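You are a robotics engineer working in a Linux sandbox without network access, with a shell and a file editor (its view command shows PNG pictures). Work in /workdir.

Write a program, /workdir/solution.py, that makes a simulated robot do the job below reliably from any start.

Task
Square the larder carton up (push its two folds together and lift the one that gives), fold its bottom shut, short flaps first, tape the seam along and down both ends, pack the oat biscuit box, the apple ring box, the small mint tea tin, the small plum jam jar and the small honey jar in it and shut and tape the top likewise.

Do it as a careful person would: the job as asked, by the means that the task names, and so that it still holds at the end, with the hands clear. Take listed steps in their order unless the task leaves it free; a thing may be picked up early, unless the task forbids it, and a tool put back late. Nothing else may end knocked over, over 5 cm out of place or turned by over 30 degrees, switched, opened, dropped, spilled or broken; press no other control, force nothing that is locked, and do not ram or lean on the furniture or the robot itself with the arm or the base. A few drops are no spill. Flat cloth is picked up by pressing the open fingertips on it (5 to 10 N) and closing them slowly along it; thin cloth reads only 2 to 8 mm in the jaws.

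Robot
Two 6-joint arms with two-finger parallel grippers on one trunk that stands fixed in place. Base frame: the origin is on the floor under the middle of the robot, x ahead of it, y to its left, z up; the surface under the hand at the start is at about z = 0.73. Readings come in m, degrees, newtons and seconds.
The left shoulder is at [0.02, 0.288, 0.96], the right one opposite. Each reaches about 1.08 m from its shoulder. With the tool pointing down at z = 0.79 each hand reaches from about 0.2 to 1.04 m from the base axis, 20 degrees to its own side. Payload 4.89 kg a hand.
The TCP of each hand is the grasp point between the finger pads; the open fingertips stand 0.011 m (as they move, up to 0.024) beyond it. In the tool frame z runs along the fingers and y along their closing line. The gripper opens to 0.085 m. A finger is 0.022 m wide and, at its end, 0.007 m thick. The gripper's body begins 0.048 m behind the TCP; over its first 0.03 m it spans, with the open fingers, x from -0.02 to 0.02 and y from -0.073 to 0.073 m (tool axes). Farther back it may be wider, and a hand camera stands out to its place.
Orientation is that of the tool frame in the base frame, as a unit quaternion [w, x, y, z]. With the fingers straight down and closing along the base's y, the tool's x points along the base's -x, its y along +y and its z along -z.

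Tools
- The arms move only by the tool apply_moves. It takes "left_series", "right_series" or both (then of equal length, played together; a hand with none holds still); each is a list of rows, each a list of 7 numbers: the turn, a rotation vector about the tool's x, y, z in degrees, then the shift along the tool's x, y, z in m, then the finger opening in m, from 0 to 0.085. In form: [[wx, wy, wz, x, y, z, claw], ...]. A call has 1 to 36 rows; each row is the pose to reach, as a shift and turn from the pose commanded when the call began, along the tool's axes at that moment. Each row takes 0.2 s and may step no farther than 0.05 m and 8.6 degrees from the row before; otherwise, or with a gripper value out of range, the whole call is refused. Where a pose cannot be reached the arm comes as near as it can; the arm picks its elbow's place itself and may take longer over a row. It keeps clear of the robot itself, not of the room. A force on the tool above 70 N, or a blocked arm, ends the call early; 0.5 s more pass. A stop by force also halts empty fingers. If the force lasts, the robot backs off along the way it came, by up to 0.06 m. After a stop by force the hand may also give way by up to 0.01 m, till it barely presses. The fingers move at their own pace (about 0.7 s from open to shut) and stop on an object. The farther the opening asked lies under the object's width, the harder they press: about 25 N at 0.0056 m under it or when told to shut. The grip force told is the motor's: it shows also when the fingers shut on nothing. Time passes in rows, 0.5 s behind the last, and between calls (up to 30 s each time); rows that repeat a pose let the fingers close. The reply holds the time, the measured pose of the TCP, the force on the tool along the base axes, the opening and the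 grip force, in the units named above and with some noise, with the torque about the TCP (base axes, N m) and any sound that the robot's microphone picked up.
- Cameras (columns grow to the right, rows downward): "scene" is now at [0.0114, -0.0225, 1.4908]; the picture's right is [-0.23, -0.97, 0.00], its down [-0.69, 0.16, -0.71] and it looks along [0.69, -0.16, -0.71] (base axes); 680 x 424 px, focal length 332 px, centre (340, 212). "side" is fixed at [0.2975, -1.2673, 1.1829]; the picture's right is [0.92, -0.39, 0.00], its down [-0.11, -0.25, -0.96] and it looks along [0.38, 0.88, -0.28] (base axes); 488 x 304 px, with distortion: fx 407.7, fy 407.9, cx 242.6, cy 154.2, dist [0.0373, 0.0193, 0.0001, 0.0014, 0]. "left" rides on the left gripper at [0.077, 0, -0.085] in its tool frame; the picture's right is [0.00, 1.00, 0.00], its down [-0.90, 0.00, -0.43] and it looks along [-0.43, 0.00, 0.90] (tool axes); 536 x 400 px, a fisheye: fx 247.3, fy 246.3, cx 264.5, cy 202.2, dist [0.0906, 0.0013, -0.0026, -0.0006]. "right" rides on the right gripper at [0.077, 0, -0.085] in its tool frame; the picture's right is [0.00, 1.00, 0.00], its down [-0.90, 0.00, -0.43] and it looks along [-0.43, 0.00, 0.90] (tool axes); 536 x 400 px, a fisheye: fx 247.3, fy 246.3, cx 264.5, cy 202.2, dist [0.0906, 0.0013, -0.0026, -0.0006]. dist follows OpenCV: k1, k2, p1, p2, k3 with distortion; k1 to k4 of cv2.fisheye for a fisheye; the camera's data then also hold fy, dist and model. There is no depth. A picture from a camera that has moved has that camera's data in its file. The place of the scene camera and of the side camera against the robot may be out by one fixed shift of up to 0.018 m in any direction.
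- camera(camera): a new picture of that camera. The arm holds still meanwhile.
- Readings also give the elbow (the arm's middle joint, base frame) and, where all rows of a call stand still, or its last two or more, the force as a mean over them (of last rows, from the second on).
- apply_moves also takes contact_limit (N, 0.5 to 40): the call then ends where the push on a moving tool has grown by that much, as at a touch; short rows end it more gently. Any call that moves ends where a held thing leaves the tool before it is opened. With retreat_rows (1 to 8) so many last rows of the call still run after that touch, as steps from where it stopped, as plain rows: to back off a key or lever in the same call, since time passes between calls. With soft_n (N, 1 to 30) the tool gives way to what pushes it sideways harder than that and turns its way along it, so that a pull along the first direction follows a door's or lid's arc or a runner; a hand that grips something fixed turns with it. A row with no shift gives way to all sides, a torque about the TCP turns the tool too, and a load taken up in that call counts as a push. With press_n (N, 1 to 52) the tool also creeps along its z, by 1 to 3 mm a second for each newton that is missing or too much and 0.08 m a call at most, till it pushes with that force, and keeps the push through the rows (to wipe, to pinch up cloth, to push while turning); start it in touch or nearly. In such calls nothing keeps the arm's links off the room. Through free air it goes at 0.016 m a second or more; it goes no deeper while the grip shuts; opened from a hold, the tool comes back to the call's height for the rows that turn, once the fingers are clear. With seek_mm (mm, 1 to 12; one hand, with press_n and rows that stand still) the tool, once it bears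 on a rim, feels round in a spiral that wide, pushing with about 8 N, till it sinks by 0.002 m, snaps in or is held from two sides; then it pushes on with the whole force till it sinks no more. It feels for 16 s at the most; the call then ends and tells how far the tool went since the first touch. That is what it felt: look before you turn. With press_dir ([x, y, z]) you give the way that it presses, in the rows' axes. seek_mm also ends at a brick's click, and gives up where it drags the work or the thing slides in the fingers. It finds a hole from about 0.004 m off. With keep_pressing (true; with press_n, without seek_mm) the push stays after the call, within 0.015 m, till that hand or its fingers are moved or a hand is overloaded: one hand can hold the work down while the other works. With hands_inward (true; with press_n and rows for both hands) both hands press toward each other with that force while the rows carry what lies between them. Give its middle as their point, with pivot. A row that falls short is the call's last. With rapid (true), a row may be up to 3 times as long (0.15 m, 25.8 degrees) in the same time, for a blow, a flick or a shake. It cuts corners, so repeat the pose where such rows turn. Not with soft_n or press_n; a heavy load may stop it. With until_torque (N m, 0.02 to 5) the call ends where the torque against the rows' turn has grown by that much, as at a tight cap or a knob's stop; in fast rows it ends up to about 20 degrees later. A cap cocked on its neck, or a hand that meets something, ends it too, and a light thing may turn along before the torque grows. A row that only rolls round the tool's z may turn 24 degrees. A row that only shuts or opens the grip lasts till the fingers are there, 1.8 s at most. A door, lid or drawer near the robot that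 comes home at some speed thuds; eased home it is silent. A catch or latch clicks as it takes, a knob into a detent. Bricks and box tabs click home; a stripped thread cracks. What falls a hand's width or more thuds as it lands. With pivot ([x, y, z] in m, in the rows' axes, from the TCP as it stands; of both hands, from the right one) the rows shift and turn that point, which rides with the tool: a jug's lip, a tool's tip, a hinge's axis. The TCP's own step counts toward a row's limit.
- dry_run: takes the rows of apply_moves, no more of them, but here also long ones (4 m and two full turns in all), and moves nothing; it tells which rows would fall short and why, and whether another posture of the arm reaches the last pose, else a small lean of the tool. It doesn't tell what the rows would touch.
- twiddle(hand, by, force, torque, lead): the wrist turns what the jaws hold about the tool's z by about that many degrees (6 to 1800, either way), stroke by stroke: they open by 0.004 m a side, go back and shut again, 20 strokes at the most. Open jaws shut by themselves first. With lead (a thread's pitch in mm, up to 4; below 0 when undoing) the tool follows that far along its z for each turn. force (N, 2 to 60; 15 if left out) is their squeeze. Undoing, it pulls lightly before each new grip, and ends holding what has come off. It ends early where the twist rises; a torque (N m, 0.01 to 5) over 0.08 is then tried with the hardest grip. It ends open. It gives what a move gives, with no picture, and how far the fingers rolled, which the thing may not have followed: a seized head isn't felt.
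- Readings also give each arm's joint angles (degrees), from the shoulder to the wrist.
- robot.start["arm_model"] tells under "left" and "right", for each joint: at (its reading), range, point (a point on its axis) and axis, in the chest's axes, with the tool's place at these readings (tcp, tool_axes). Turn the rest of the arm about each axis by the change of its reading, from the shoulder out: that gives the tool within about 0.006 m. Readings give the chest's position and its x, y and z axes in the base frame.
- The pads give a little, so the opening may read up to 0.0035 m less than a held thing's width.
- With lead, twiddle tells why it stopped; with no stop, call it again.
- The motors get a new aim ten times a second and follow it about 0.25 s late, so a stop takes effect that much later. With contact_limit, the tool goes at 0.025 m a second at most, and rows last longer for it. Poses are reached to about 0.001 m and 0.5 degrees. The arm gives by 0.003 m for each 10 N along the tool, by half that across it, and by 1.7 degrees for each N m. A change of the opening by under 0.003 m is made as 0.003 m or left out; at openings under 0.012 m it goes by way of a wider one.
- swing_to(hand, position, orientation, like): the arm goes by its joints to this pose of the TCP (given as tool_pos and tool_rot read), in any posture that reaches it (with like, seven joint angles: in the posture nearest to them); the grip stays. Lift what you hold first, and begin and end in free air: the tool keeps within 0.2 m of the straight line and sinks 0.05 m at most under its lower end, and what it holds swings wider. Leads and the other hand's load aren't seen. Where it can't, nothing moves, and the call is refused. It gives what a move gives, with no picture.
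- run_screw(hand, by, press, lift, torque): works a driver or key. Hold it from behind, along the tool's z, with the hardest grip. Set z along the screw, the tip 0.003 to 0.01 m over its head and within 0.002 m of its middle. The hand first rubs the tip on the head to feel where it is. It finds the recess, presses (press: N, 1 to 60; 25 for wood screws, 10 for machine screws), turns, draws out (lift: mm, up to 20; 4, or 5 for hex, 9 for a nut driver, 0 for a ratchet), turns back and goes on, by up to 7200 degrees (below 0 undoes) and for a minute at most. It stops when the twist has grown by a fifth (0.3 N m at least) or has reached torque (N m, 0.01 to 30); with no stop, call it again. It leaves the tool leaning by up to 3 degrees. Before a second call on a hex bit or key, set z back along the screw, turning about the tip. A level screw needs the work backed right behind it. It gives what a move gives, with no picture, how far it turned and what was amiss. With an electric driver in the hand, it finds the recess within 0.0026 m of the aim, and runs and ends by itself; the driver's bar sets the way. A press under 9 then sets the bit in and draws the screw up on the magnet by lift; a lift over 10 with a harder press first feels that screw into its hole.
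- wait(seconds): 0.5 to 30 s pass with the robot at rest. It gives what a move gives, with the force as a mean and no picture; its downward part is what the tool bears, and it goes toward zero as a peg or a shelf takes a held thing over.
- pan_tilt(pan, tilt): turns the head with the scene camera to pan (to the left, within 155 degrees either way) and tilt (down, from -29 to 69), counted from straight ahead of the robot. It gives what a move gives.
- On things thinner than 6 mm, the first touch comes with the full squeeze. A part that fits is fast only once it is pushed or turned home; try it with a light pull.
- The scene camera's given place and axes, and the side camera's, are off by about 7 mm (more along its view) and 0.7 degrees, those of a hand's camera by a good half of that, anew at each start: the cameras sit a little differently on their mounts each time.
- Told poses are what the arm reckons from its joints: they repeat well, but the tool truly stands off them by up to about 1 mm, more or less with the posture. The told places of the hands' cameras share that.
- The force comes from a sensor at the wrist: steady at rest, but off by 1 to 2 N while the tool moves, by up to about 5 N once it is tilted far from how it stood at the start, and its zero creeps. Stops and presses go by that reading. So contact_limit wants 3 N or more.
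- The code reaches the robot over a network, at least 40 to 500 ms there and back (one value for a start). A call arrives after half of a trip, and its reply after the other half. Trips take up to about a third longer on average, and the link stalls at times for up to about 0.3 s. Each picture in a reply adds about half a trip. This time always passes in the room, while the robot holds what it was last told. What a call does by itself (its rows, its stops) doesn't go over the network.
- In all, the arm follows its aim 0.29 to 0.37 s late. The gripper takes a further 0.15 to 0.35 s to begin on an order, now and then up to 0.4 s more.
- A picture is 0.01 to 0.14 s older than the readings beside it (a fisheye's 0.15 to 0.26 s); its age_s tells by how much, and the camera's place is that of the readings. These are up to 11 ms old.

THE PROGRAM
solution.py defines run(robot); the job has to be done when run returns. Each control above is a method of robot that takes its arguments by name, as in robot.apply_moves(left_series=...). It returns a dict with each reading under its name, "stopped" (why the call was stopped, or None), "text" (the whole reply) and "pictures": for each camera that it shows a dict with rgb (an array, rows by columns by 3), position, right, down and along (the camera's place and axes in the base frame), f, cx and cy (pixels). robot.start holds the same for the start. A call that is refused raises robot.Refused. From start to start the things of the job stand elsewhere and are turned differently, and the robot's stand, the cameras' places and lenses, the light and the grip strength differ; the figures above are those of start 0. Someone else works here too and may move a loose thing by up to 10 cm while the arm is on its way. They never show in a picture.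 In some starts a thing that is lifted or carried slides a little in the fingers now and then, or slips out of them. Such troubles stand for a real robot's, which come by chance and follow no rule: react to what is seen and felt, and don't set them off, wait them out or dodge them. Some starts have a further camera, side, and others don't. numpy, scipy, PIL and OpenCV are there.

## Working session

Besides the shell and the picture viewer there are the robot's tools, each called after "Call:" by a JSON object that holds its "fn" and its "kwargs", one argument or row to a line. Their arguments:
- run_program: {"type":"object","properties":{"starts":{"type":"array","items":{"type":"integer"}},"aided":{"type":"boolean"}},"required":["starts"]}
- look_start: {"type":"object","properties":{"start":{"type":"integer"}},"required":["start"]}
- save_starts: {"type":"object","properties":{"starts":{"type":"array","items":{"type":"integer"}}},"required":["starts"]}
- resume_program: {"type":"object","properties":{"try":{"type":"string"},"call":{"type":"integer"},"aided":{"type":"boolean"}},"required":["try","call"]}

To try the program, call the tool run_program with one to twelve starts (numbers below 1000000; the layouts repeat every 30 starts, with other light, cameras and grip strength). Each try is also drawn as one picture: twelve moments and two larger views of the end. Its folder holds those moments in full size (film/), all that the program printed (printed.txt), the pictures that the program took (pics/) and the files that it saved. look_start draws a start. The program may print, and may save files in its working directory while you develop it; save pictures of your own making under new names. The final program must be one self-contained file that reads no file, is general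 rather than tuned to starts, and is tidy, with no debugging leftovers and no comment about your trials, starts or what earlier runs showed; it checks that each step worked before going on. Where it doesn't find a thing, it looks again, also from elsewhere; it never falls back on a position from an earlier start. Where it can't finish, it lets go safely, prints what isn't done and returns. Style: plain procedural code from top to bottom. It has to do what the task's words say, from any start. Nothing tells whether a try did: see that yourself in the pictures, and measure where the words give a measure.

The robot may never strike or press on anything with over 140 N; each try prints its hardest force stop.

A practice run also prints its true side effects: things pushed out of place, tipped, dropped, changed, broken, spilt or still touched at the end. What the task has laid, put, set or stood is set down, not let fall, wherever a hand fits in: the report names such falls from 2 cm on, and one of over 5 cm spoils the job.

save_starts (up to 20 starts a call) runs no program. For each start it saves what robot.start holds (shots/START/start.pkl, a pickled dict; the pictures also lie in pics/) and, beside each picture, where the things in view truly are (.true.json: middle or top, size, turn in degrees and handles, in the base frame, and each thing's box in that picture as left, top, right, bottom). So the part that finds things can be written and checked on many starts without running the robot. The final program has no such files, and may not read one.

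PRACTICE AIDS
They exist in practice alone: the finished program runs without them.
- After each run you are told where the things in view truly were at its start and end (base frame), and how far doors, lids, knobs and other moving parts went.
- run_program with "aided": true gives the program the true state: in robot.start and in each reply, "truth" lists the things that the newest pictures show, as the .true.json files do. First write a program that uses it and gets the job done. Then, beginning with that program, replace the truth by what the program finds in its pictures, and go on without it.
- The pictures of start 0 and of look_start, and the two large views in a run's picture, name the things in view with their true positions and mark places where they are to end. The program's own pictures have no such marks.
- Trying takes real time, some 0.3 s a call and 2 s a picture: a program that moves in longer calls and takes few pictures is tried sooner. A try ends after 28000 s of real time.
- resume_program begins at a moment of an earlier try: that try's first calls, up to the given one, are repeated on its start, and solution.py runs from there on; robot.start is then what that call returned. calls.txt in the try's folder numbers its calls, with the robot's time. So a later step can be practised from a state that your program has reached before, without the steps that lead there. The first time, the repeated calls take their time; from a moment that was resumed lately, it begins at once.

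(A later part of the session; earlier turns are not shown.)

Call:
{"fn": "run_program", "kwargs": {
  "starts": [17,18,19,20,21,22,23,24,25,26,27,28],
  "aided": true
}}

```text
start 17: the program ran to its end; ended at 1338 s after 400 calls; force stops 0; side effects: none; picture: runs/055_start17/film.png
truly, at the start (base frame, m): larder carton middle [0.84, -0.185, 0.732], turned -90.0 degrees; oat biscuit box middle [0.894, 0.151, 0.761], turned 32.0 degrees; larder carton inside top [0.795, -0.185, 0.808], turned -90.0 degrees; apple ring box middle [0.827, 0.216, 0.765], turned 32.0 degrees; small mint tea tin middle [0.806, 0.096, 0.774], turned 32.0 degrees; small plum jam jar middle [0.866, 0.027, 0.771], turned 32.0 degrees; small honey jar middle [0.947, 0.078, 0.771], turned 32.0 degrees; larder carton back bottom flap middle [0.751, -0.335, 0.741], turned to 0.0 degrees (shut 90.0, open 0.0); larder carton right bottom flap middle [0.755, -0.37, 0.734], turned to -0.0 degrees (shut 90.0, open 0.0); larder carton front bottom flap middle [0.751, -0.185, 0.732], turned to 0.0 degrees (shut 90.0, open 0.0); larder carton back wall middle [0.84, -0.335, 0.741], turned to 178.0 degrees (shut 90.0, open 0.0); larder carton left bottom flap middle [0.755, -0.15, 0.738], turned to 0.0 degrees (shut 90.0, open 0.0); larder carton left wall middle [0.84, -0.15, 0.738], turned to 2.0 degrees (shut 90.0, open 0.0); larder carton back top flap middle [0.929, -0.335, 0.741], turned to 0.0 degrees (shut 90.0, open 0.0)
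truly, at the end (base frame, m): larder carton middle [0.882, -0.244, 0.782], turned -45.0 degrees; oat biscuit box middle [0.774, -0.283, 0.758], turned 134.0 degrees; larder carton inside top [0.827, -0.298, 0.738], turned -45.0 degrees; apple ring box middle [0.838, -0.362, 0.762], turned -46.0 degrees; small mint tea tin middle [0.853, -0.276, 0.767], turned -135.0 degrees; small plum jam jar middle [0.809, -0.225, 0.768], turned 144.0 degrees; small honey jar middle [0.891, -0.324, 0.768], turned -29.0 degrees
truly, parts that move: larder carton back bottom flap turns from 90 (shut) to 0 (open) degrees: 0 at the start, -7.8 to 90.3 on the way, 90 at the end; larder carton right bottom flap turns from 90 (shut) to 0 (open) degrees: -0 at the start, -0 to 111.2 on the way, 89.7 at the end; larder carton front bottom flap turns from 90 (shut) to 0 (open) degrees: 0 at the start, -1.5 to 90.3 on the way, 90 at the end; larder carton back wall turns from 90 (shut) to 0 (open) degrees: 178 at the start, 45 to 178 on the way, 90.3 at the end; larder carton left bottom flap turns from 90 (shut) to 0 (open) degrees: 0 at the start, 0 to 124.7 on the way, 89.7 at the end; larder carton left wall turns from 90 (shut) to 0 (open) degrees: 2 at the start, 2 to 135 on the way, 89.7 at the end; larder carton back top flap turns from 90 (shut) to 0 (open) degrees: 0 at the start, -8.2 to 90.3 on the way, 90.2 at the end; larder carton front top flap turns from 90 (shut) to 0 (open) degrees: 0 at the start, 0 to 90.3 on the way, 90.3 at the end
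#253 pack the plum jam jar: it slipped out of the fingers
DONE 1338.0

start 18: the program ran to its end; ended at 1330 s after 365 calls; force stops 0; side effects: none; picture: runs/055_start18/film.png
truly, at the start (base frame, m): larder carton middle [0.791, -0.215, 0.732], turned -60.0 degrees; oat biscuit box middle [0.775, 0.129, 0.761], turned 69.0 degrees; larder carton inside top [0.752, -0.237, 0.808], turned -60.0 degrees; apple ring box middle [0.683, 0.14, 0.765], turned 69.0 degrees; small mint tea tin middle [0.738, 0.032, 0.774], turned 69.0 degrees; small plum jam jar middle [0.827, 0.013, 0.771], turned 69.0 degrees; small honey jar middle [0.861, 0.102, 0.771], turned 69.0 degrees; larder carton left bottom flap middle [0.7, -0.227, 0.738], turned to 0.0 degrees (shut 90.0, open 0.0); larder carton front bottom flap middle [0.714, -0.259, 0.732], turned to 0.0 degrees (shut 90.0, open 0.0); larder carton left wall middle [0.773, -0.185, 0.738], turned to 2.0 degrees (shut 90.0, open 0.0); larder goods board middle [0.76, 0.089, 0.735], turned 69.0 degrees; larder carton back bottom flap middle [0.789, -0.389, 0.741], turned to 0.0 degrees (shut 90.0, open 0.0); larder carton right bottom flap middle [0.81, -0.418, 0.734], turned to -0.0 degrees (shut 90.0, open 0.0); larder carton left top flap middle [0.846, -0.142, 0.738], turned to 0.0 degrees (shut 90.0, open 0.0); larder carton back wall middle [0.866, -0.345, 0.741], turned to 178.0 degrees (shut 90.0, open 0.0); larder carton front top flap middle [0.867, -0.17, 0.732], turned to 0.0 degrees (shut 90.0, open 0.0)
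truly, at the end (base frame, m): larder carton middle [0.785, -0.196, 0.782], turned -45.0 degrees; oat biscuit box middle [0.677, -0.236, 0.758], turned 134.0 degrees; larder carton inside top [0.73, -0.25, 0.738], turned -45.0 degrees; apple ring box middle [0.741, -0.316, 0.762], turned -46.0 degrees; small mint tea tin middle [0.756, -0.227, 0.767], turned 134.0 degrees; small plum jam jar middle [0.713, -0.179, 0.768], turned 177.0 degrees; small honey jar middle [0.806, -0.269, 0.768], turned 6.0 degrees
truly, parts that move: larder carton left bottom flap turns from 90 (shut) to 0 (open) degrees: 0 at the start, 0 to 119.8 on the way, 89.7 at the end; larder carton front bottom flap turns from 90 (shut) to 0 (open) degrees: 0 at the start, 0 to 90.3 on the way, 90 at the end; larder carton left wall turns from 90 (shut) to 0 (open) degrees: 2 at the start, 2 to 135 on the way, 89.1 at the end; larder carton back bottom flap turns from 90 (shut) to 0 (open) degrees: 0 at the start, -7.7 to 90.3 on the way, 90 at the end; larder carton right bottom flap turns from 90 (shut) to 0 (open) degrees: -0 at the start, -0 to 116.4 on the way, 89.7 at the end; larder carton left top flap turns from 90 (shut) to 0 (open) degrees: 0 at the start, 0 to 111.7 on the way, 90 at the end; larder carton back wall turns from 90 (shut) to 0 (open) degrees: 178 at the start, 45 to 178 on the way, 90.9 at the end; larder carton front top flap turns from 90 (shut) to 0 (open) degrees: 0 at the start, 0 to 90.3 on the way, 90.3 at the end
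#200 pack the apple ring box: the fingers met something on the way to the apple ring box
DONE 1330.2

start 19: the program ran to its end; ended at 117 s after 43 calls; force stops 0; side effects: none; picture: runs/055_start19/film.png
truly, at the start (base frame, m): larder carton middle [0.715, -0.219, 0.732], turned -65.0 degrees; oat biscuit box middle [0.898, 0.099, 0.761], turned -9.0 degrees; larder carton inside top [0.674, -0.238, 0.808], turned -65.0 degrees; apple ring box middle [0.89, 0.192, 0.765], turned -9.0 degrees; small mint tea tin middle [0.795, 0.115, 0.774], turned -9.0 degrees; small plum jam jar middle [0.796, 0.024, 0.771], turned -9.0 degrees; small honey jar middle [0.891, 0.01, 0.771], turned -9.0 degrees; larder carton back bottom flap middle [0.697, -0.392, 0.741], turned to 0.0 degrees (shut 90.0, open 0.0); larder carton right bottom flap middle [0.716, -0.423, 0.734], turned to -0.0 degrees (shut 90.0, open 0.0); larder carton back wall middle [0.778, -0.355, 0.741], turned to 178.0 degrees (shut 90.0, open 0.0); larder carton right wall middle [0.793, -0.387, 0.734], turned to 2.0 degrees (shut 90.0, open 0.0); larder carton front bottom flap middle [0.634, -0.256, 0.732], turned to 0.0 degrees (shut 90.0, open 0.0); larder carton left bottom flap middle [0.623, -0.223, 0.738], turned to 0.0 degrees (shut 90.0, open 0.0); blue tape gun middle [0.757, -0.596, 0.759], turned 1.0 degrees; larder carton back top flap middle [0.859, -0.318, 0.741], turned to 0.0 degrees (shut 90.0, open 0.0); larder carton right top flap middle [0.87, -0.351, 0.734], turned to -0.0 degrees (shut 90.0, open 0.0)
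truly, at the end (base frame, m): larder carton middle [0.715, -0.219, 0.732], turned -65.0 degrees; oat biscuit box middle [0.898, 0.099, 0.761], turned -9.0 degrees; larder carton inside top [0.674, -0.238, 0.808], turned -65.0 degrees; apple ring box middle [0.89, 0.192, 0.765], turned -9.0 degrees; small mint tea tin middle [0.795, 0.115, 0.774], turned -9.0 degrees; small plum jam jar middle [0.796, 0.024, 0.771], turned -9.0 degrees; small honey jar middle [0.891, 0.01, 0.771], turned -9.0 degrees
truly, parts that move: larder carton back bottom flap turns from 90 (shut) to 0 (open) degrees: 0 at the start, 0 to 0 on the way, 0 at the end; larder carton right bottom flap turns from 90 (shut) to 0 (open) degrees: -0 at the start, -0 to -0 on the way, -0 at the end; larder carton back wall turns from 90 (shut) to 0 (open) degrees: 178 at the start, 178 to 178 on the way, 178 at the end; larder carton right wall turns from 90 (shut) to 0 (open) degrees: 2 at the start, 2 to 2 on the way, 2 at the end; larder carton front bottom flap turns from 90 (shut) to 0 (open) degrees: 0 at the start, 0 to 0 on the way, 0 at the end; larder carton left bottom flap turns from 90 (shut) to 0 (open) degrees: 0 at the start, 0 to 0 on the way, 0 at the end; larder carton back top flap turns from 90 (shut) to 0 (open) degrees: 0 at the start, 0 to 0 on the way, 0 at the end; larder carton right top flap turns from 90 (shut) to 0 (open) degrees: -0 at the start, -0 to -0 on the way, -0 at the end
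#18 square the carton up: the table is not felt beside the carton
#28 square the carton up: the table is not felt beside the carton
#38 square the carton up: the table is not felt beside the carton
GAVE UP square the carton up

start 20: the program ran to its end; ended at 109 s after 43 calls; force stops 0; side effects: none; picture: runs/055_start20/film.png
truly, at the start (base frame, m): larder carton middle [0.801, -0.269, 0.732], turned -68.0 degrees; oat biscuit box middle [0.873, 0.142, 0.761], turned 135.0 degrees; larder carton inside top [0.76, -0.286, 0.808], turned -68.0 degrees; apple ring box middle [0.824, 0.064, 0.765], turned 135.0 degrees; small mint tea tin middle [0.946, 0.068, 0.774], turned 135.0 degrees; small plum jam jar middle [1.0, 0.141, 0.771], turned 135.0 degrees; small honey jar middle [0.933, 0.21, 0.771], turned 135.0 degrees; larder carton front bottom flap middle [0.719, -0.303, 0.732], turned to 0.0 degrees (shut 90.0, open 0.0); larder carton left bottom flap middle [0.709, -0.269, 0.738], turned to 0.0 degrees (shut 90.0, open 0.0); larder carton back bottom flap middle [0.775, -0.442, 0.741], turned to 0.0 degrees (shut 90.0, open 0.0); larder carton right bottom flap middle [0.792, -0.473, 0.734], turned to -0.0 degrees (shut 90.0, open 0.0); larder carton left wall middle [0.788, -0.237, 0.738], turned to 2.0 degrees (shut 90.0, open 0.0); larder carton back wall middle [0.857, -0.408, 0.741], turned to 178.0 degrees (shut 90.0, open 0.0); larder carton left top flap middle [0.866, -0.205, 0.738], turned to 0.0 degrees (shut 90.0, open 0.0); larder carton front top flap middle [0.883, -0.236, 0.732], turned to 0.0 degrees (shut 90.0, open 0.0); larder carton back top flap middle [0.94, -0.375, 0.741], turned to 0.0 degrees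 (shut 90.0, open 0.0)
truly, at the end (base frame, m): larder carton middle [0.801, -0.269, 0.732], turned -68.0 degrees; oat biscuit box middle [0.873, 0.142, 0.761], turned 135.0 degrees; larder carton inside top [0.76, -0.286, 0.808], turned -68.0 degrees; apple ring box middle [0.824, 0.064, 0.765], turned 135.0 degrees; small mint tea tin middle [0.946, 0.068, 0.774], turned 135.0 degrees; small plum jam jar middle [1.0, 0.141, 0.771], turned 135.0 degrees; small honey jar middle [0.933, 0.21, 0.771], turned 135.0 degrees
truly, parts that move: larder carton front bottom flap turns from 90 (shut) to 0 (open) degrees: 0 at the start, 0 to 0 on the way, 0 at the end; larder carton left bottom flap turns from 90 (shut) to 0 (open) degrees: 0 at the start, 0 to 0 on the way, 0 at the end; larder carton back bottom flap turns from 90 (shut) to 0 (open) degrees: 0 at the start, 0 to 0 on the way, 0 at the end; larder carton right bottom flap turns from 90 (shut) to 0 (open) degrees: -0 at the start, -0 to -0 on the way, -0 at the end; larder carton left wall turns from 90 (shut) to 0 (open) degrees: 2 at the start, 2 to 2 on the way, 2 at the end; larder carton back wall turns from 90 (shut) to 0 (open) degrees: 178 at the start, 178 to 178 on the way, 178 at the end; larder carton left top flap turns from 90 (shut) to 0 (open) degrees: 0 at the start, 0 to 0 on the way, 0 at the end; larder carton front top flap turns from 90 (shut) to 0 (open) degrees: 0 at the start, 0 to 0 on the way, 0 at the end
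#18 square the carton up: the table is not felt beside the carton
#28 square the carton up: the table is not felt beside the carton
#38 square the carton up: the table is not felt beside the carton
GAVE UP square the carton up

start 21: the program ran to its end; ended at 604 s after 190 calls; force stops 0; side effects: lp gun on the floor; picture: runs/055_start21/film.png
truly, at the start (base frame, m): larder carton middle [0.855, -0.129, 0.732], turned -98.0 degrees; oat biscuit box middle [0.944, 0.298, 0.761], turned 31.0 degrees; larder carton inside top [0.811, -0.122, 0.808], turned -98.0 degrees; apple ring box middle [0.878, 0.364, 0.765], turned 31.0 degrees; small mint tea tin middle [0.854, 0.245, 0.774], turned 31.0 degrees; small plum jam jar middle [0.912, 0.175, 0.771], turned 31.0 degrees; small honey jar middle [0.995, 0.224, 0.771], turned 31.0 degrees; larder goods board middle [0.907, 0.277, 0.735], turned 31.0 degrees; larder carton back bottom flap middle [0.746, -0.265, 0.741], turned to 0.0 degrees (shut 90.0, open 0.0); larder carton right bottom flap middle [0.745, -0.3, 0.734], turned to -0.0 degrees (shut 90.0, open 0.0); larder carton front bottom flap middle [0.767, -0.116, 0.732], turned to 0.0 degrees (shut 90.0, open 0.0); larder carton back wall middle [0.834, -0.277, 0.741], turned to 178.0 degrees (shut 90.0, open 0.0); larder carton left bottom flap middle [0.775, -0.082, 0.738], turned to 0.0 degrees (shut 90.0, open 0.0); larder carton left wall middle [0.86, -0.094, 0.738], turned to 2.0 degrees (shut 90.0, open 0.0); larder carton back top flap middle [0.922, -0.289, 0.741], turned to 0.0 degrees (shut 90.0, open 0.0)
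truly, at the end (base frame, m): larder carton middle [0.893, -0.114, 0.856], turned 133.0 degrees; oat biscuit box middle [0.944, 0.298, 0.761], turned 31.0 degrees; larder carton inside top [0.837, -0.166, 0.901], turned 133.0 degrees; apple ring box middle [0.878, 0.364, 0.765], turned 31.0 degrees; small mint tea tin middle [0.854, 0.245, 0.774], turned 31.0 degrees; small plum jam jar middle [0.912, 0.175, 0.771], turned 31.0 degrees; small honey jar middle [0.995, 0.224, 0.771], turned 31.0 degrees
truly, parts that move: larder carton back bottom flap turns from 90 (shut) to 0 (open) degrees: 0 at the start, -7.2 to 90.3 on the way, 90.3 at the end; larder carton right bottom flap turns from 90 (shut) to 0 (open) degrees: -0 at the start, -0 to 111.8 on the way, 90 at the end; larder carton front bottom flap turns from 90 (shut) to 0 (open) degrees: 0 at the start, 0 to 90.3 on the way, 90.3 at the end; larder carton back wall turns from 90 (shut) to 0 (open) degrees: 178 at the start, 45 to 178 on the way, 91.1 at the end; larder carton left bottom flap turns from 90 (shut) to 0 (open) degrees: 0 at the start, 0 to 126.9 on the way, 90 at the end; larder carton left wall turns from 90 (shut) to 0 (open) degrees: 2 at the start, 2 to 135 on the way, 88.9 at the end; larder carton back top flap turns from 90 (shut) to 0 (open) degrees: 0 at the start, -3.1 to 1.1 on the way, 0.4 at the end; larder carton front top flap turns from 90 (shut) to 0 (open) degrees: 0 at the start, 0 to 3.8 on the way, 1.4 at the end
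#141 tape the bottom: the right hand cannot reach
#165 tape the bottom: the tape gun is not to be seen
#187 tape the bottom: the tape gun is not to be seen
GAVE UP tape the bottom

start 22: the program ran to its end; ended at 1312 s after 383 calls; force stops 0; side effects: none; picture: runs/055_start22/film.png
truly, at the start (base frame, m): larder carton middle [0.82, -0.214, 0.732], turned -92.0 degrees; oat biscuit box middle [0.956, 0.063, 0.761], turned -34.0 degrees; larder carton inside top [0.776, -0.213, 0.808], turned -92.0 degrees; apple ring box middle [0.988, 0.15, 0.765], turned -34.0 degrees; small mint tea tin middle [0.87, 0.122, 0.774], turned -34.0 degrees; small plum jam jar middle [0.831, 0.04, 0.771], turned -34.0 degrees; small honey jar middle [0.91, -0.014, 0.771], turned -34.0 degrees; larder carton back bottom flap middle [0.727, -0.361, 0.741], turned to 0.0 degrees (shut 90.0, open 0.0); larder carton right bottom flap middle [0.73, -0.396, 0.734], turned to -0.0 degrees (shut 90.0, open 0.0); larder carton front bottom flap middle [0.732, -0.211, 0.732], turned to 0.0 degrees (shut 90.0, open 0.0); larder carton left bottom flap middle [0.737, -0.176, 0.738], turned to 0.0 degrees (shut 90.0, open 0.0); larder carton back wall middle [0.816, -0.364, 0.741], turned to 178.0 degrees (shut 90.0, open 0.0); larder carton right wall middle [0.815, -0.399, 0.734], turned to 2.0 degrees (shut 90.0, open 0.0); larder carton left wall middle [0.822, -0.179, 0.738], turned to 2.0 degrees (shut 90.0, open 0.0); larder carton back top flap middle [0.905, -0.366, 0.741], turned to 0.0 degrees (shut 90.0, open 0.0); larder carton right top flap middle [0.9, -0.401, 0.734], turned to -0.0 degrees (shut 90.0, open 0.0)
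truly, at the end (base frame, m): larder carton middle [0.885, -0.177, 0.782], turned -45.0 degrees; oat biscuit box middle [0.776, -0.217, 0.758], turned 134.0 degrees; larder carton inside top [0.83, -0.231, 0.738], turned -45.0 degrees; apple ring box middle [0.841, -0.294, 0.762], turned -46.0 degrees; small mint tea tin middle [0.857, -0.208, 0.767], turned -136.0 degrees; small plum jam jar middle [0.805, -0.167, 0.768], turned 80.0 degrees; small honey jar middle [0.894, -0.257, 0.768], turned -99.0 degrees
truly, parts that move: larder carton back bottom flap turns from 90 (shut) to 0 (open) degrees: 0 at the start, -4.3 to 90.3 on the way, 90 at the end; larder carton right bottom flap turns from 90 (shut) to 0 (open) degrees: -0 at the start, -0 to 121.6 on the way, 89.7 at the end; larder carton front bottom flap turns from 90 (shut) to 0 (open) degrees: 0 at the start, -1.6 to 90.3 on the way, 90 at the end; larder carton left bottom flap turns from 90 (shut) to 0 (open) degrees: 0 at the start, 0 to 114.8 on the way, 89.7 at the end; larder carton back wall turns from 90 (shut) to 0 (open) degrees: 178 at the start, 45 to 178 on the way, 90.7 at the end; larder carton right wall turns from 90 (shut) to 0 (open) degrees: 2 at the start, 2 to 135 on the way, 89.3 at the end; larder carton left wall turns from 90 (shut) to 0 (open) degrees: 2 at the start, 2 to 135 on the way, 89.3 at the end; larder carton back top flap turns from 90 (shut) to 0 (open) degrees: 0 at the start, -5.9 to 90.3 on the way, 90.2 at the end
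DONE 1312.0

start 23: the program ran to its end; ended at 199 s after 69 calls; force stops 0; side effects: none; picture: runs/055_start23/film.png
truly, at the start (base frame, m): larder carton middle [0.812, -0.02, 0.732], turned -98.0 degrees; oat biscuit box middle [0.837, 0.271, 0.761], turned -1.0 degrees; larder carton inside top [0.767, -0.014, 0.808], turned -98.0 degrees; apple ring box middle [0.817, 0.362, 0.765], turned -1.0 degrees; small mint tea tin middle [0.733, 0.274, 0.774], turned -1.0 degrees; small plum jam jar middle [0.745, 0.183, 0.771], turned -1.0 degrees; small honey jar middle [0.841, 0.181, 0.771], turned -1.0 degrees; larder carton back bottom flap middle [0.704, -0.156, 0.741], turned to 0.0 degrees (shut 90.0, open 0.0); larder carton right bottom flap middle [0.703, -0.192, 0.734], turned to -0.0 degrees (shut 90.0, open 0.0); larder carton right wall middle [0.787, -0.203, 0.734], turned to 2.0 degrees (shut 90.0, open 0.0); larder carton back wall middle [0.792, -0.168, 0.741], turned to 178.0 degrees (shut 90.0, open 0.0); larder carton right top flap middle [0.871, -0.214, 0.734], turned to -0.0 degrees (shut 90.0, open 0.0); larder carton back top flap middle [0.88, -0.18, 0.741], turned to 0.0 degrees (shut 90.0, open 0.0); larder carton front bottom flap middle [0.723, -0.008, 0.732], turned to 0.0 degrees (shut 90.0, open 0.0); larder carton left bottom flap middle [0.732, 0.026, 0.738], turned to 0.0 degrees (shut 90.0, open 0.0); larder goods board middle [0.795, 0.272, 0.735], turned -1.0 degrees
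truly, at the end (base frame, m): larder carton middle [0.817, 0.012, 0.732], turned -97.0 degrees; oat biscuit box middle [0.837, 0.271, 0.761], turned -1.0 degrees; larder carton inside top [0.773, 0.018, 0.808], turned -97.0 degrees; apple ring box middle [0.817, 0.362, 0.765], turned -1.0 degrees; small mint tea tin middle [0.733, 0.274, 0.774], turned -1.0 degrees; small plum jam jar middle [0.745, 0.183, 0.771], turned -1.0 degrees; small honey jar middle [0.842, 0.181, 0.771], turned -1.0 degrees
truly, parts that move: larder carton back bottom flap turns from 90 (shut) to 0 (open) degrees: 0 at the start, -0.7 to 0 on the way, -0.7 at the end; larder carton right bottom flap turns from 90 (shut) to 0 (open) degrees: -0 at the start, -0 to 0.3 on the way, 0.3 at the end; larder carton right wall turns from 90 (shut) to 0 (open) degrees: 2 at the start, 2 to 2 on the way, 2 at the end; larder carton back wall turns from 90 (shut) to 0 (open) degrees: 178 at the start, 178 to 178 on the way, 178 at the end; larder carton right top flap turns from 90 (shut) to 0 (open) degrees: -0 at the start, -0 to 0.1 on the way, 0.1 at the end; larder carton back top flap turns from 90 (shut) to 0 (open) degrees: 0 at the start, 0 to 0.1 on the way, 0.1 at the end; larder carton front bottom flap turns from 90 (shut) to 0 (open) degrees: 0 at the start, 0 to 0.2 on the way, 0.2 at the end; larder carton left bottom flap turns from 90 (shut) to 0 (open) degrees: 0 at the start, -1.3 to 0 on the way, -1.3 at the end
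#22 square the carton up: the table is not felt beside the carton
#38 square the carton up: the table is not felt beside the carton
#62 square the carton up: the fold did not come up
GAVE UP square the carton up

start 24: the program ran to its end; ended at 1279 s after 355 calls; force stops 0; side effects: none; picture: runs/055_start24/film.png
truly, at the start (base frame, m): larder carton middle [0.79, -0.285, 0.732], turned -90.0 degrees; oat biscuit box middle [0.854, 0.097, 0.761], turned 53.0 degrees; larder carton inside top [0.745, -0.285, 0.808], turned -90.0 degrees; apple ring box middle [0.769, 0.133, 0.765], turned 53.0 degrees; small mint tea tin middle [0.792, 0.013, 0.774], turned 53.0 degrees; small plum jam jar middle [0.872, -0.029, 0.771], turned 53.0 degrees; small honey jar middle [0.93, 0.047, 0.771], turned 53.0 degrees; larder carton back bottom flap middle [0.701, -0.435, 0.741], turned to 0.0 degrees (shut 90.0, open 0.0); larder carton right bottom flap middle [0.705, -0.47, 0.734], turned to -0.0 degrees (shut 90.0, open 0.0); larder carton front bottom flap middle [0.701, -0.285, 0.732], turned to 0.0 degrees (shut 90.0, open 0.0); larder carton back wall middle [0.79, -0.435, 0.741], turned to 178.0 degrees (shut 90.0, open 0.0); larder carton left bottom flap middle [0.705, -0.25, 0.738], turned to 0.0 degrees (shut 90.0, open 0.0); larder carton right wall middle [0.79, -0.47, 0.734], turned to 2.0 degrees (shut 90.0, open 0.0); larder carton left wall middle [0.79, -0.25, 0.738], turned to 2.0 degrees (shut 90.0, open 0.0); larder carton back top flap middle [0.879, -0.435, 0.741], turned to 0.0 degrees (shut 90.0, open 0.0); larder carton right top flap middle [0.875, -0.47, 0.734], turned to -0.0 degrees (shut 90.0, open 0.0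)
truly, at the end (base frame, m): larder carton middle [0.842, -0.233, 0.782], turned -44.0 degrees; oat biscuit box middle [0.737, -0.277, 0.758], turned 135.0 degrees; larder carton inside top [0.788, -0.288, 0.738], turned -44.0 degrees; apple ring box middle [0.802, -0.351, 0.762], turned -43.0 degrees; small mint tea tin middle [0.816, -0.265, 0.767], turned -134.0 degrees; small plum jam jar middle [0.767, -0.225, 0.768], turned 170.0 degrees; small honey jar middle [0.853, -0.312, 0.768], turned -18.0 degrees
truly, parts that move: larder carton back bottom flap turns from 90 (shut) to 0 (open) degrees: 0 at the start, -7 to 90.3 on the way, 90 at the end; larder carton right bottom flap turns from 90 (shut) to 0 (open) degrees: -0 at the start, -0 to 111.8 on the way, 89.7 at the end; larder carton front bottom flap turns from 90 (shut) to 0 (open) degrees: 0 at the start, -0.2 to 90.3 on the way, 90 at the end; larder carton back wall turns from 90 (shut) to 0 (open) degrees: 178 at the start, 45 to 178 on the way, 91 at the end; larder carton left bottom flap turns from 90 (shut) to 0 (open) degrees: 0 at the start, 0 to 134.7 on the way, 89.7 at the end; larder carton right wall turns from 90 (shut) to 0 (open) degrees: 2 at the start, 2 to 135 on the way, 89 at the end; larder carton left wall turns from 90 (shut) to 0 (open) degrees: 2 at the start, 2 to 135 on the way, 89 at the end; larder carton back top flap turns from 90 (shut) to 0 (open) degrees: 0 at the start, -7.5 to 90.3 on the way, 90.2 at the end
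DONE 1279.3

start 25: the program ran to its end; ended at 1250 s after 366 calls; force stops 0; side effects: none; picture: runs/055_start25/film.png
truly, at the start (base frame, m): larder carton middle [0.709, -0.201, 0.732], turned -85.0 degrees; oat biscuit box middle [0.861, 0.086, 0.761], turned -14.0 degrees; larder carton inside top [0.665, -0.206, 0.808], turned -85.0 degrees; apple ring box middle [0.862, 0.179, 0.765], turned -14.0 degrees; small mint tea tin middle [0.76, 0.112, 0.774], turned -14.0 degrees; small plum jam jar middle [0.751, 0.022, 0.771], turned -14.0 degrees; small honey jar middle [0.844, -0.002, 0.771], turned -14.0 degrees; larder goods board middle [0.82, 0.097, 0.735], turned -14.0 degrees; larder carton back bottom flap middle [0.635, -0.359, 0.741], turned to 0.0 degrees (shut 90.0, open 0.0); larder carton right bottom flap middle [0.642, -0.394, 0.734], turned to -0.0 degrees (shut 90.0, open 0.0); larder carton front bottom flap middle [0.621, -0.21, 0.732], turned to 0.1 degrees (shut 90.0, open 0.0); larder carton back wall middle [0.723, -0.351, 0.741], turned to 178.0 degrees (shut 90.0, open 0.0); larder carton left bottom flap middle [0.621, -0.174, 0.738], turned to 0.0 degrees (shut 90.0, open 0.0); larder carton right wall middle [0.727, -0.386, 0.734], turned to 2.0 degrees (shut 90.0, open 0.0); larder carton left wall middle [0.706, -0.166, 0.738], turned to 2.0 degrees (shut 90.0, open 0.0); larder carton back top flap middle [0.812, -0.342, 0.741], turned to 0.0 degrees (shut 90.0, open 0.0)
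truly, at the end (base frame, m): larder carton middle [0.732, -0.195, 0.782], turned -45.0 degrees; oat biscuit box middle [0.628, -0.239, 0.758], turned 135.0 degrees; larder carton inside top [0.678, -0.25, 0.738], turned -45.0 degrees; apple ring box middle [0.692, -0.315, 0.762], turned -46.0 degrees; small mint tea tin middle [0.701, -0.232, 0.767], turned -135.0 degrees; small plum jam jar middle [0.654, -0.186, 0.768], turned 101.0 degrees; small honey jar middle [0.743, -0.275, 0.768], turned -75.0 degrees
truly, parts that move: larder carton back bottom flap turns from 90 (shut) to 0 (open) degrees: 0 at the start, -5.7 to 90.3 on the way, 90 at the end; larder carton right bottom flap turns from 90 (shut) to 0 (open) degrees: -0 at the start, -0 to 112.8 on the way, 89.7 at the end; larder carton front bottom flap turns from 90 (shut) to 0 (open) degrees: 0.1 at the start, -0 to 90.3 on the way, 90 at the end; larder carton back wall turns from 90 (shut) to 0 (open) degrees: 178 at the start, 45.2 to 178 on the way, 90.3 at the end; larder carton left bottom flap turns from 90 (shut) to 0 (open) degrees: 0 at the start, 0 to 132.8 on the way, 89.7 at the end; larder carton right wall turns from 90 (shut) to 0 (open) degrees: 2 at the start, 2 to 134.8 on the way, 89.7 at the end; larder carton left wall turns from 90 (shut) to 0 (open) degrees: 2 at the start, 2 to 134.8 on the way, 89.7 at the end; larder carton back top flap turns from 90 (shut) to 0 (open) degrees: 0 at the start, -5.1 to 90.3 on the way, 90.2 at the end
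DONE 1249.7

start 26: the program ran to its end; ended at 1524 s after 422 calls; force stops 0; side effects: none; picture: runs/055_start26/film.png
truly, at the start (base frame, m): larder carton middle [0.858, -0.316, 0.732], turned -89.0 degrees; oat biscuit box middle [0.916, 0.046, 0.761], turned -178.0 degrees; larder carton inside top [0.813, -0.317, 0.808], turned -89.0 degrees; apple ring box middle [0.941, -0.043, 0.765], turned -178.0 degrees; small mint tea tin middle [1.019, 0.05, 0.774], turned -178.0 degrees; small plum jam jar middle [1.002, 0.139, 0.771], turned -178.0 degrees; small honey jar middle [0.906, 0.135, 0.771], turned -178.0 degrees; larder carton back bottom flap middle [0.77, -0.467, 0.741], turned to 0.0 degrees (shut 90.0, open 0.0); larder carton right bottom flap middle [0.775, -0.502, 0.734], turned to -0.0 degrees (shut 90.0, open 0.0); larder carton front bottom flap middle [0.769, -0.317, 0.732], turned to 0.0 degrees (shut 90.0, open 0.0); larder carton back wall middle [0.859, -0.466, 0.741], turned to 178.0 degrees (shut 90.0, open 0.0); larder carton right wall middle [0.86, -0.501, 0.734], turned to 2.0 degrees (shut 90.0, open 0.0); larder carton left bottom flap middle [0.772, -0.282, 0.738], turned to 0.0 degrees (shut 90.0, open 0.0); larder carton left wall middle [0.857, -0.281, 0.738], turned to 2.0 degrees (shut 90.0, open 0.0); larder carton back top flap middle [0.948, -0.465, 0.741], turned to 0.0 degrees (shut 90.0, open 0.0); larder carton right top flap middle [0.945, -0.5, 0.734], turned to -0.0 degrees (shut 90.0, open 0.0)
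truly, at the end (base frame, m): larder carton middle [0.929, -0.232, 0.782], turned -45.0 degrees; oat biscuit box middle [0.824, -0.276, 0.758], turned -45.0 degrees; larder carton inside top [0.875, -0.286, 0.738], turned -45.0 degrees; apple ring box middle [0.886, -0.349, 0.762], turned 134.0 degrees; small mint tea tin middle [0.898, -0.271, 0.767], turned -133.0 degrees; small plum jam jar middle [0.852, -0.226, 0.768], turned -75.0 degrees; small honey jar middle [0.94, -0.311, 0.768], turned 110.0 degrees
truly, parts that move: larder carton back bottom flap turns from 90 (shut) to 0 (open) degrees: 0 at the start, -7.7 to 90.3 on the way, 90 at the end; larder carton right bottom flap turns from 90 (shut) to 0 (open) degrees: -0 at the start, -0 to 111.8 on the way, 89.7 at the end; larder carton front bottom flap turns from 90 (shut) to 0 (open) degrees: 0 at the start, -0.2 to 90.3 on the way, 90 at the end; larder carton back wall turns from 90 (shut) to 0 (open) degrees: 178 at the start, 45 to 178 on the way, 91.1 at the end; larder carton right wall turns from 90 (shut) to 0 (open) degrees: 2 at the start, 2 to 135 on the way, 88.9 at the end; larder carton left bottom flap turns from 90 (shut) to 0 (open) degrees: 0 at the start, 0 to 127.2 on the way, 89.7 at the end; larder carton left wall turns from 90 (shut) to 0 (open) degrees: 2 at the start, 2 to 135 on the way, 88.9 at the end; larder carton back top flap turns from 90 (shut) to 0 (open) degrees: 0 at the start, -8.4 to 90.3 on the way, 90.2 at the end
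#85 fold the bottom shut: edge of a long flap: the push is 0 N
DONE 1524.0

start 27: the program ran to its end; ended at 1506 s after 449 calls; force stops 0; side effects: none; picture: runs/055_start27/film.png
truly, at the start (base frame, m): larder carton middle [0.775, -0.19, 0.732], turned -81.0 degrees; oat biscuit box middle [0.921, 0.118, 0.761], turned -14.0 degrees; larder carton inside top [0.732, -0.198, 0.808], turned -81.0 degrees; apple ring box middle [0.921, 0.211, 0.765], turned -14.0 degrees; small mint tea tin middle [0.82, 0.143, 0.774], turned -14.0 degrees; small plum jam jar middle [0.812, 0.052, 0.771], turned -14.0 degrees; small honey jar middle [0.905, 0.029, 0.771], turned -14.0 degrees; larder carton left bottom flap middle [0.686, -0.17, 0.738], turned to 0.0 degrees (shut 90.0, open 0.0); larder carton front bottom flap middle [0.688, -0.205, 0.732], turned to 0.0 degrees (shut 90.0, open 0.0); larder carton back bottom flap middle [0.713, -0.353, 0.741], turned to 0.0 degrees (shut 90.0, open 0.0); larder carton left wall middle [0.77, -0.156, 0.738], turned to 2.0 degrees (shut 90.0, open 0.0); larder carton right bottom flap middle [0.722, -0.387, 0.734], turned to -0.0 degrees (shut 90.0, open 0.0)
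truly, at the end (base frame, m): larder carton middle [0.844, -0.196, 0.782], turned -45.0 degrees; oat biscuit box middle [0.733, -0.234, 0.758], turned 134.0 degrees; larder carton inside top [0.789, -0.25, 0.738], turned -45.0 degrees; apple ring box middle [0.798, -0.315, 0.762], turned -44.0 degrees; small mint tea tin middle [0.807, -0.235, 0.767], turned -136.0 degrees; small plum jam jar middle [0.768, -0.185, 0.768], turned 100.0 degrees; small honey jar middle [0.852, -0.275, 0.768], turned -81.0 degrees
truly, parts that move: larder carton left bottom flap turns from 90 (shut) to 0 (open) degrees: 0 at the start, 0 to 124.6 on the way, 89.7 at the end; larder carton front bottom flap turns from 90 (shut) to 0 (open) degrees: 0 at the start, -1.5 to 90.3 on the way, 90 at the end; larder carton back bottom flap turns from 90 (shut) to 0 (open) degrees: 0 at the start, -5 to 90.3 on the way, 90 at the end; larder carton left wall turns from 90 (shut) to 0 (open) degrees: 2 at the start, 2 to 135 on the way, 89.6 at the end; larder carton right bottom flap turns from 90 (shut) to 0 (open) degrees: -0 at the start, -0 to 110 on the way, 89.7 at the end; larder carton back top flap turns from 90 (shut) to 0 (open) degrees: 0 at the start, -6.1 to 90.3 on the way, 90.2 at the end; larder carton back wall turns from 90 (shut) to 0 (open) degrees: 178 at the start, 45 to 178 on the way, 90.4 at the end; larder carton front top flap turns from 90 (shut) to 0 (open) degrees: 0 at the start, 0 to 90.3 on the way, 90.3 at the end
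#387 tape the top: the tape does not go down the near end
DONE 1505.6

start 28: the program ran to its end; ended at 154 s after 65 calls; force stops 0; side effects: none; picture: runs/055_start28/film.png
truly, at the start (base frame, m): larder carton middle [0.706, -0.169, 0.732], turned -30.0 degrees; oat biscuit box middle [0.575, 0.062, 0.761], turned -53.0 degrees; larder carton inside top [0.684, -0.207, 0.808], turned -30.0 degrees; apple ring box middle [0.634, 0.133, 0.765], turned -53.0 degrees; small mint tea tin middle [0.513, 0.145, 0.774], turned -53.0 degrees; small plum jam jar middle [0.449, 0.08, 0.771], turned -53.0 degrees; small honey jar middle [0.507, 0.003, 0.771], turned -53.0 degrees; larder carton left bottom flap middle [0.633, -0.225, 0.738], turned to 0.0 degrees (shut 90.0, open 0.0); larder carton front bottom flap middle [0.662, -0.246, 0.732], turned to 0.0 degrees (shut 90.0, open 0.0); larder carton back bottom flap middle [0.792, -0.32, 0.741], turned to 0.0 degrees (shut 90.0, open 0.0); larder carton left wall middle [0.675, -0.151, 0.738], turned to 2.0 degrees (shut 90.0, open 0.0); larder goods board middle [0.55, 0.095, 0.735], turned -53.0 degrees; larder carton back wall middle [0.836, -0.243, 0.741], turned to 178.0 degrees (shut 90.0, open 0.0); larder carton right bottom flap middle [0.824, -0.334, 0.734], turned to -0.0 degrees (shut 90.0, open 0.0); larder carton left top flap middle [0.717, -0.077, 0.738], turned to 0.0 degrees (shut 90.0, open 0.0); larder carton front top flap middle [0.75, -0.092, 0.732], turned to 0.0 degrees (shut 90.0, open 0.0)
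truly, at the end (base frame, m): larder carton middle [0.748, -0.195, 0.732], turned -32.0 degrees; oat biscuit box middle [0.575, 0.062, 0.761], turned -53.0 degrees; larder carton inside top [0.724, -0.233, 0.808], turned -32.0 degrees; apple ring box middle [0.634, 0.133, 0.765], turned -53.0 degrees; small mint tea tin middle [0.513, 0.145, 0.774], turned -53.0 degrees; small plum jam jar middle [0.449, 0.08, 0.771], turned -53.0 degrees; small honey jar middle [0.507, 0.003, 0.771], turned -53.0 degrees; larder carton back bottom flap middle [0.713, -0.278, 0.886], turned to -1.3 degrees (shut 90.0, open 0.0); larder carton left bottom flap middle [0.614, -0.213, 0.809], turned to -0.0 degrees (shut 90.0, open 0.0); larder carton back wall middle [0.76, -0.202, 0.885], turned to 95.4 degrees (shut 90.0, open 0.0); larder carton right bottom flap middle [0.804, -0.33, 0.808], turned to 0.0 degrees (shut 90.0, open 0.0); larder carton front bottom flap middle [0.701, -0.271, 0.732], turned to 0.2 degrees (shut 90.0, open 0.0); larder carton left wall middle [0.658, -0.14, 0.809], turned to 84.6 degrees (shut 90.0, open 0.0); larder carton right wall middle [0.849, -0.257, 0.808], turned to 84.6 degrees (shut 90.0, open 0.0); larder carton back top flap middle [0.806, -0.127, 0.885], turned to 0.0 degrees (shut 90.0, open 0.0); larder carton left top flap middle [0.703, -0.068, 0.809], turned to -0.0 degrees (shut 90.0, open 0.0)
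truly, parts that move: larder carton left bottom flap turns from 90 (shut) to 0 (open) degrees: 0 at the start, 0 to 0 on the way, -0 at the end; larder carton front bottom flap turns from 90 (shut) to 0 (open) degrees: 0 at the start, 0 to 0.2 on the way, 0.2 at the end; larder carton back bottom flap turns from 90 (shut) to 0 (open) degrees: 0 at the start, -5.4 to 0 on the way, -1.3 at the end; larder carton left wall turns from 90 (shut) to 0 (open) degrees: 2 at the start, 2 to 135 on the way, 84.6 at the end; larder carton back wall turns from 90 (shut) to 0 (open) degrees: 178 at the start, 45 to 178 on the way, 95.4 at the end; larder carton right bottom flap turns from 90 (shut) to 0 (open) degrees: -0 at the start, -0 to -0 on the way, 0 at the end; larder carton left top flap turns from 90 (shut) to 0 (open) degrees: 0 at the start, 0 to 0 on the way, -0 at the end; larder carton front top flap turns from 90 (shut) to 0 (open) degrees: 0 at the start, 0 to 0 on the way, 0 at the end
#50 stand it bottom up: the flap is not in the jaws
#56 stand it bottom up: the right hand cannot reach
#61 stand it bottom up: the right hand cannot reach
GAVE UP stand it bottom up
```

```bash
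cd /workdir; for s in 19 20 23; do echo "--- $s"; grep "table:\|folds:\|square:\|carton:" runs/055_start$s/log.txt | cut -c1-120; done; grep -h "table:" runs/055_start{17,18,21,22,24,25,26,27,28}/log.txt | awk '{printf "%s ", $4}'; echo; echo --- 21;  sed -n '/== gun in hand/,/not to be seen/p' runs/055_start21/log.txt | cut -c1-260 | tail -24; echo --- 28; sed -n '/== stand it/,$p' runs/055_start28/log.txt | cut -c1-200
```

```text
--- 19
  #15 47s carton: [0.7158 -0.2198 -65.7] 0.9524 
  #18 57s table: 0.009299 
  #25 72s carton: [0.7155 -0.2193 -65.7] 0.9483 
  #28 83s table: 0.009299 
  #35 98s carton: [0.7156 -0.2194 -65.7] 0.9499 
  #38 108s table: 0.009099 
--- 20
  #15 45s carton: [0.8011 -0.2693 -68.5] 0.9822 
  #18 55s table: 0.0123 
  #25 69s carton: [0.8009 -0.2695 -68.6] 0.9879 
  #28 78s table: 0.009899 
  #35 92s carton: [0.8009 -0.2693 -68.6] 0.9888 
  #38 101s table: 0.009799 
--- 23
  #15 49s carton: [0.8102 -0.0208 -97.2] 0.8954 
  #18 60s table: 0.003999 
  #22 70s table: 0.00886 
  #31 95s carton: [0.8099 -0.0209 -97.2] 0.8955 
  #34 105s table: 0.003899 
  #38 115s table: 0.01076 
  #47 140s carton: [0.8101 -0.0206 -97.2] 0.8945 
  #50 150s table: 0.003999 
  #54 160s table: 0.00636 
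  #57 166s folds: 0.364 
  #58 169s square: 2 0.024 7.5 [1.6 3.6 5.1] 
  #59 172s square: 2 0.05415 10.3 [0.9 5.3 7.2] 
  #60 174s square: 14 0.08192 14.3 [1.3 10.1 14.7] 
  #61 177s square: 26 0.0817 7.9 [0.3 15.5 21.3] 
  #62 180s square: 48 0.08437 0.5523 [-0.4 2.8 7.6] 
0.004299 0.00226 0.003799 0.00236 0.005999 0.00216 tape tape 0.004199 0.00286 0.004299 0.00166 0.004099 0.00226 0.004399 0.001183 0.003599 0.00206 0.003529 0.00286 
--- 21
  #125 418s carton held: 14.4 [-1.3 1.1 13.8] 
  #126 420s carton held: 19.8 [0.2 1.7 19.2] 
  #127 421s roll: (0.02 0 90 30 8) [0.497 -0.0547 4.6] 0.0221 [6.1 2.5 -1.9] 
  #128 423s roll: (0.02 0 90 30 8) [-0.4833 -0.3693 9.5] 0.0221 [6.1 2.5 -4.6] 
  #130 437s roll: (-0.1284 0 90 62 5) [0.766 0.3785 0.6] 0.0221 [6.1 2.5 -3.4]  heard: rip, rip, rip, rip | rip, rip, rip
  #131 440s roll: (-0.1134 -0.017 180 62 3) [-8.6 0.0042 1.5] 0.0221 [2.1 2.5 -3.4]  heard: rip
  #132 441s roll: (-0.1134 -0.017 180 62 5) [-9.4 -0.0916 1.3] 0.0221 [2.1 2.5 -3.4] 
  #133 442s roll: (-0.1134 -0.017 180 62 5) [-4.5 0.6336 0.2] 0.0221 [-1.6 2.5 -3.4] 
  #134 446s roll: (-0.1134 -0.058 180 62 6.5) [-8.6 0.4282 2.1] 0.0221 [-1.1 2.5 -3.4]  heard: rip
  #135 449s roll: (-0.1134 -0.058 180 50 5) [-5.8 -0.6112 -0.1] 0.0221 [-1.1 2.5 -3.4] 
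  #136 452s roll: (-0.1134 -0.058 180 42 5) [-5.2 0.1867 -0.2] 0.0221 [-1.1 2.5 -3.4]  heard: snap
     moved lue tape gun by [-0.321 0.124 0.045] to [0.621, -0.157, 1.127] -51.0 89
  #141 466s in hand: 40.0 [-62.2 -19.6 -3.1] 0.7597 
FAILED at #141 tape the bottom: Failed('the right hand cannot reach') @tape:1110 return_gun:915 gun_lift:860 first_in_reach:153
     truth bbf=90 bw=91 fbf=90 lbf=90 rbf=90 rtf=0 rw=89 [0.893, -0.114, 0.856] 133.0 90
  #145 466s in hand: 40.1 [-62.0 -19.5 -3.4] 0.7595 
put down: the right hand cannot reach
  #148 478s carton: [0.8357 -0.1655 -46.8 78.5 77.6] 0.9094  heard: thud, thud, thud
     truth bbf=90 btf=1 bw=91 fbf=90 lbf=90 ltf=-0 lw=89 rbf=90 rw=89 [0.893, -0.114, 0.856] 133.0 90
  #152 498s long flaps held: 17.1 [-0.9 0.5 16.7] 
  #154 504s carton: [0.8378 -0.1669 -46.5] 0.6893 
     truth bbf=90 btf=1 bw=91 fbf=90 ftf=1 lbf=90 rbf=90 rtf=0 rw=89 [0.893, -0.114, 0.856] 133.0 90
  #156 508s gun: [0.8536 -0.3646 23.2] -0.0007535 
FAILED at #165 tape the bottom: Failed('the tape gun is not to be seen') @tape:1106 take_gun:874 find_gun:842 find_on_table:474
--- 28
== stand it bottom up (call 41, 121s, cpu 8)
  #43 123s carton: [0.7595 -0.2006 -31.3 90.2] 0.8485 
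     truth bbf=0 btf=0 bw=95 lbf=-0 ltf=-0 lw=85 rbf=0 rtf=0 rw=85 [0.749, -0.194, 0.732] -32.0 0
FAILED at #50 stand it bottom up: Failed('the flap is not in the jaws') @stand_up:671
     truth bbf=-1 btf=0 bw=95 fbf=0 lbf=-0 lw=85 rbf=0 rtf=0 rw=85 [0.748, -0.195, 0.732] -32.0 0
  #55 TEXT time_s: 148.2 left_tool_pos: [0.3612, 0.5044, 1.1043] left_tool_rot: [0.0, 0.002, 1.0, 0.001] left_contact_force: [0.3, 0.2, -0.3] left_wrist_torque: [-0.04, 0.03, 0.0] left_width: 0.0848 l
take the hand away: the right hand cannot reach
  #56 TEXT time_s: 149.7 left_tool_pos: [0.3611, 0.5043, 1.1044] left_tool_rot: [0.0, 0.002, 1.0, 0.001] left_contact_force: [0.2, 0.0, -0.4] left_wrist_torque: [0.01, 0.02, 0.01] left_width: 0.0848 l
FAILED at #56 stand it bottom up: Failed('the right hand cannot reach') @stand_up:642 find_carton:492 look:304 travel:244 move:216 play:206
     truth bbf=-1 btf=0 bw=95 fbf=0 lbf=-0 ltf=-0 lw=85 rbf=0 rw=85 [0.748, -0.195, 0.732] -32.0 0
  #60 TEXT time_s: 151.5 left_tool_pos: [0.3613, 0.5043, 1.1043] left_tool_rot: [0.0, 0.002, 1.0, 0.001] left_contact_force: [0.1, -0.3, -0.2] left_wrist_torque: [0.05, 0.0, 0.01] left_width: 0.0848 l
take the hand away: the right hand cannot reach
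  #61 TEXT time_s: 152.4 left_tool_pos: [0.3609, 0.5045, 1.1044] left_tool_rot: [0.0, 0.001, 1.0, 0.001] left_contact_force: [0.4, 0.0, 0.5] left_wrist_torque: [0.02, 0.07, 0.0] left_width: 0.0848 lef
FAILED at #61 stand it bottom up: Failed('the right hand cannot reach') @stand_up:642 find_carton:492 look:304 travel:244 move:216 play:206
     truth bbf=-1 btf=0 bw=95 fbf=0 lbf=-0 ltf=-0 lw=85 rbf=0 rw=85 [0.748, -0.195, 0.732] -32.0 0
  #65 TEXT time_s: 154.2 left_tool_pos: [0.3612, 0.5044, 1.1043] left_tool_rot: [0.0, 0.002, 1.0, 0.001] left_contact_force: [0.7, 0.5, 0.0] left_wrist_torque: [-0.07, 0.08, 0.01] left_width: 0.0848 l
take the hand away: the right hand cannot reach
```

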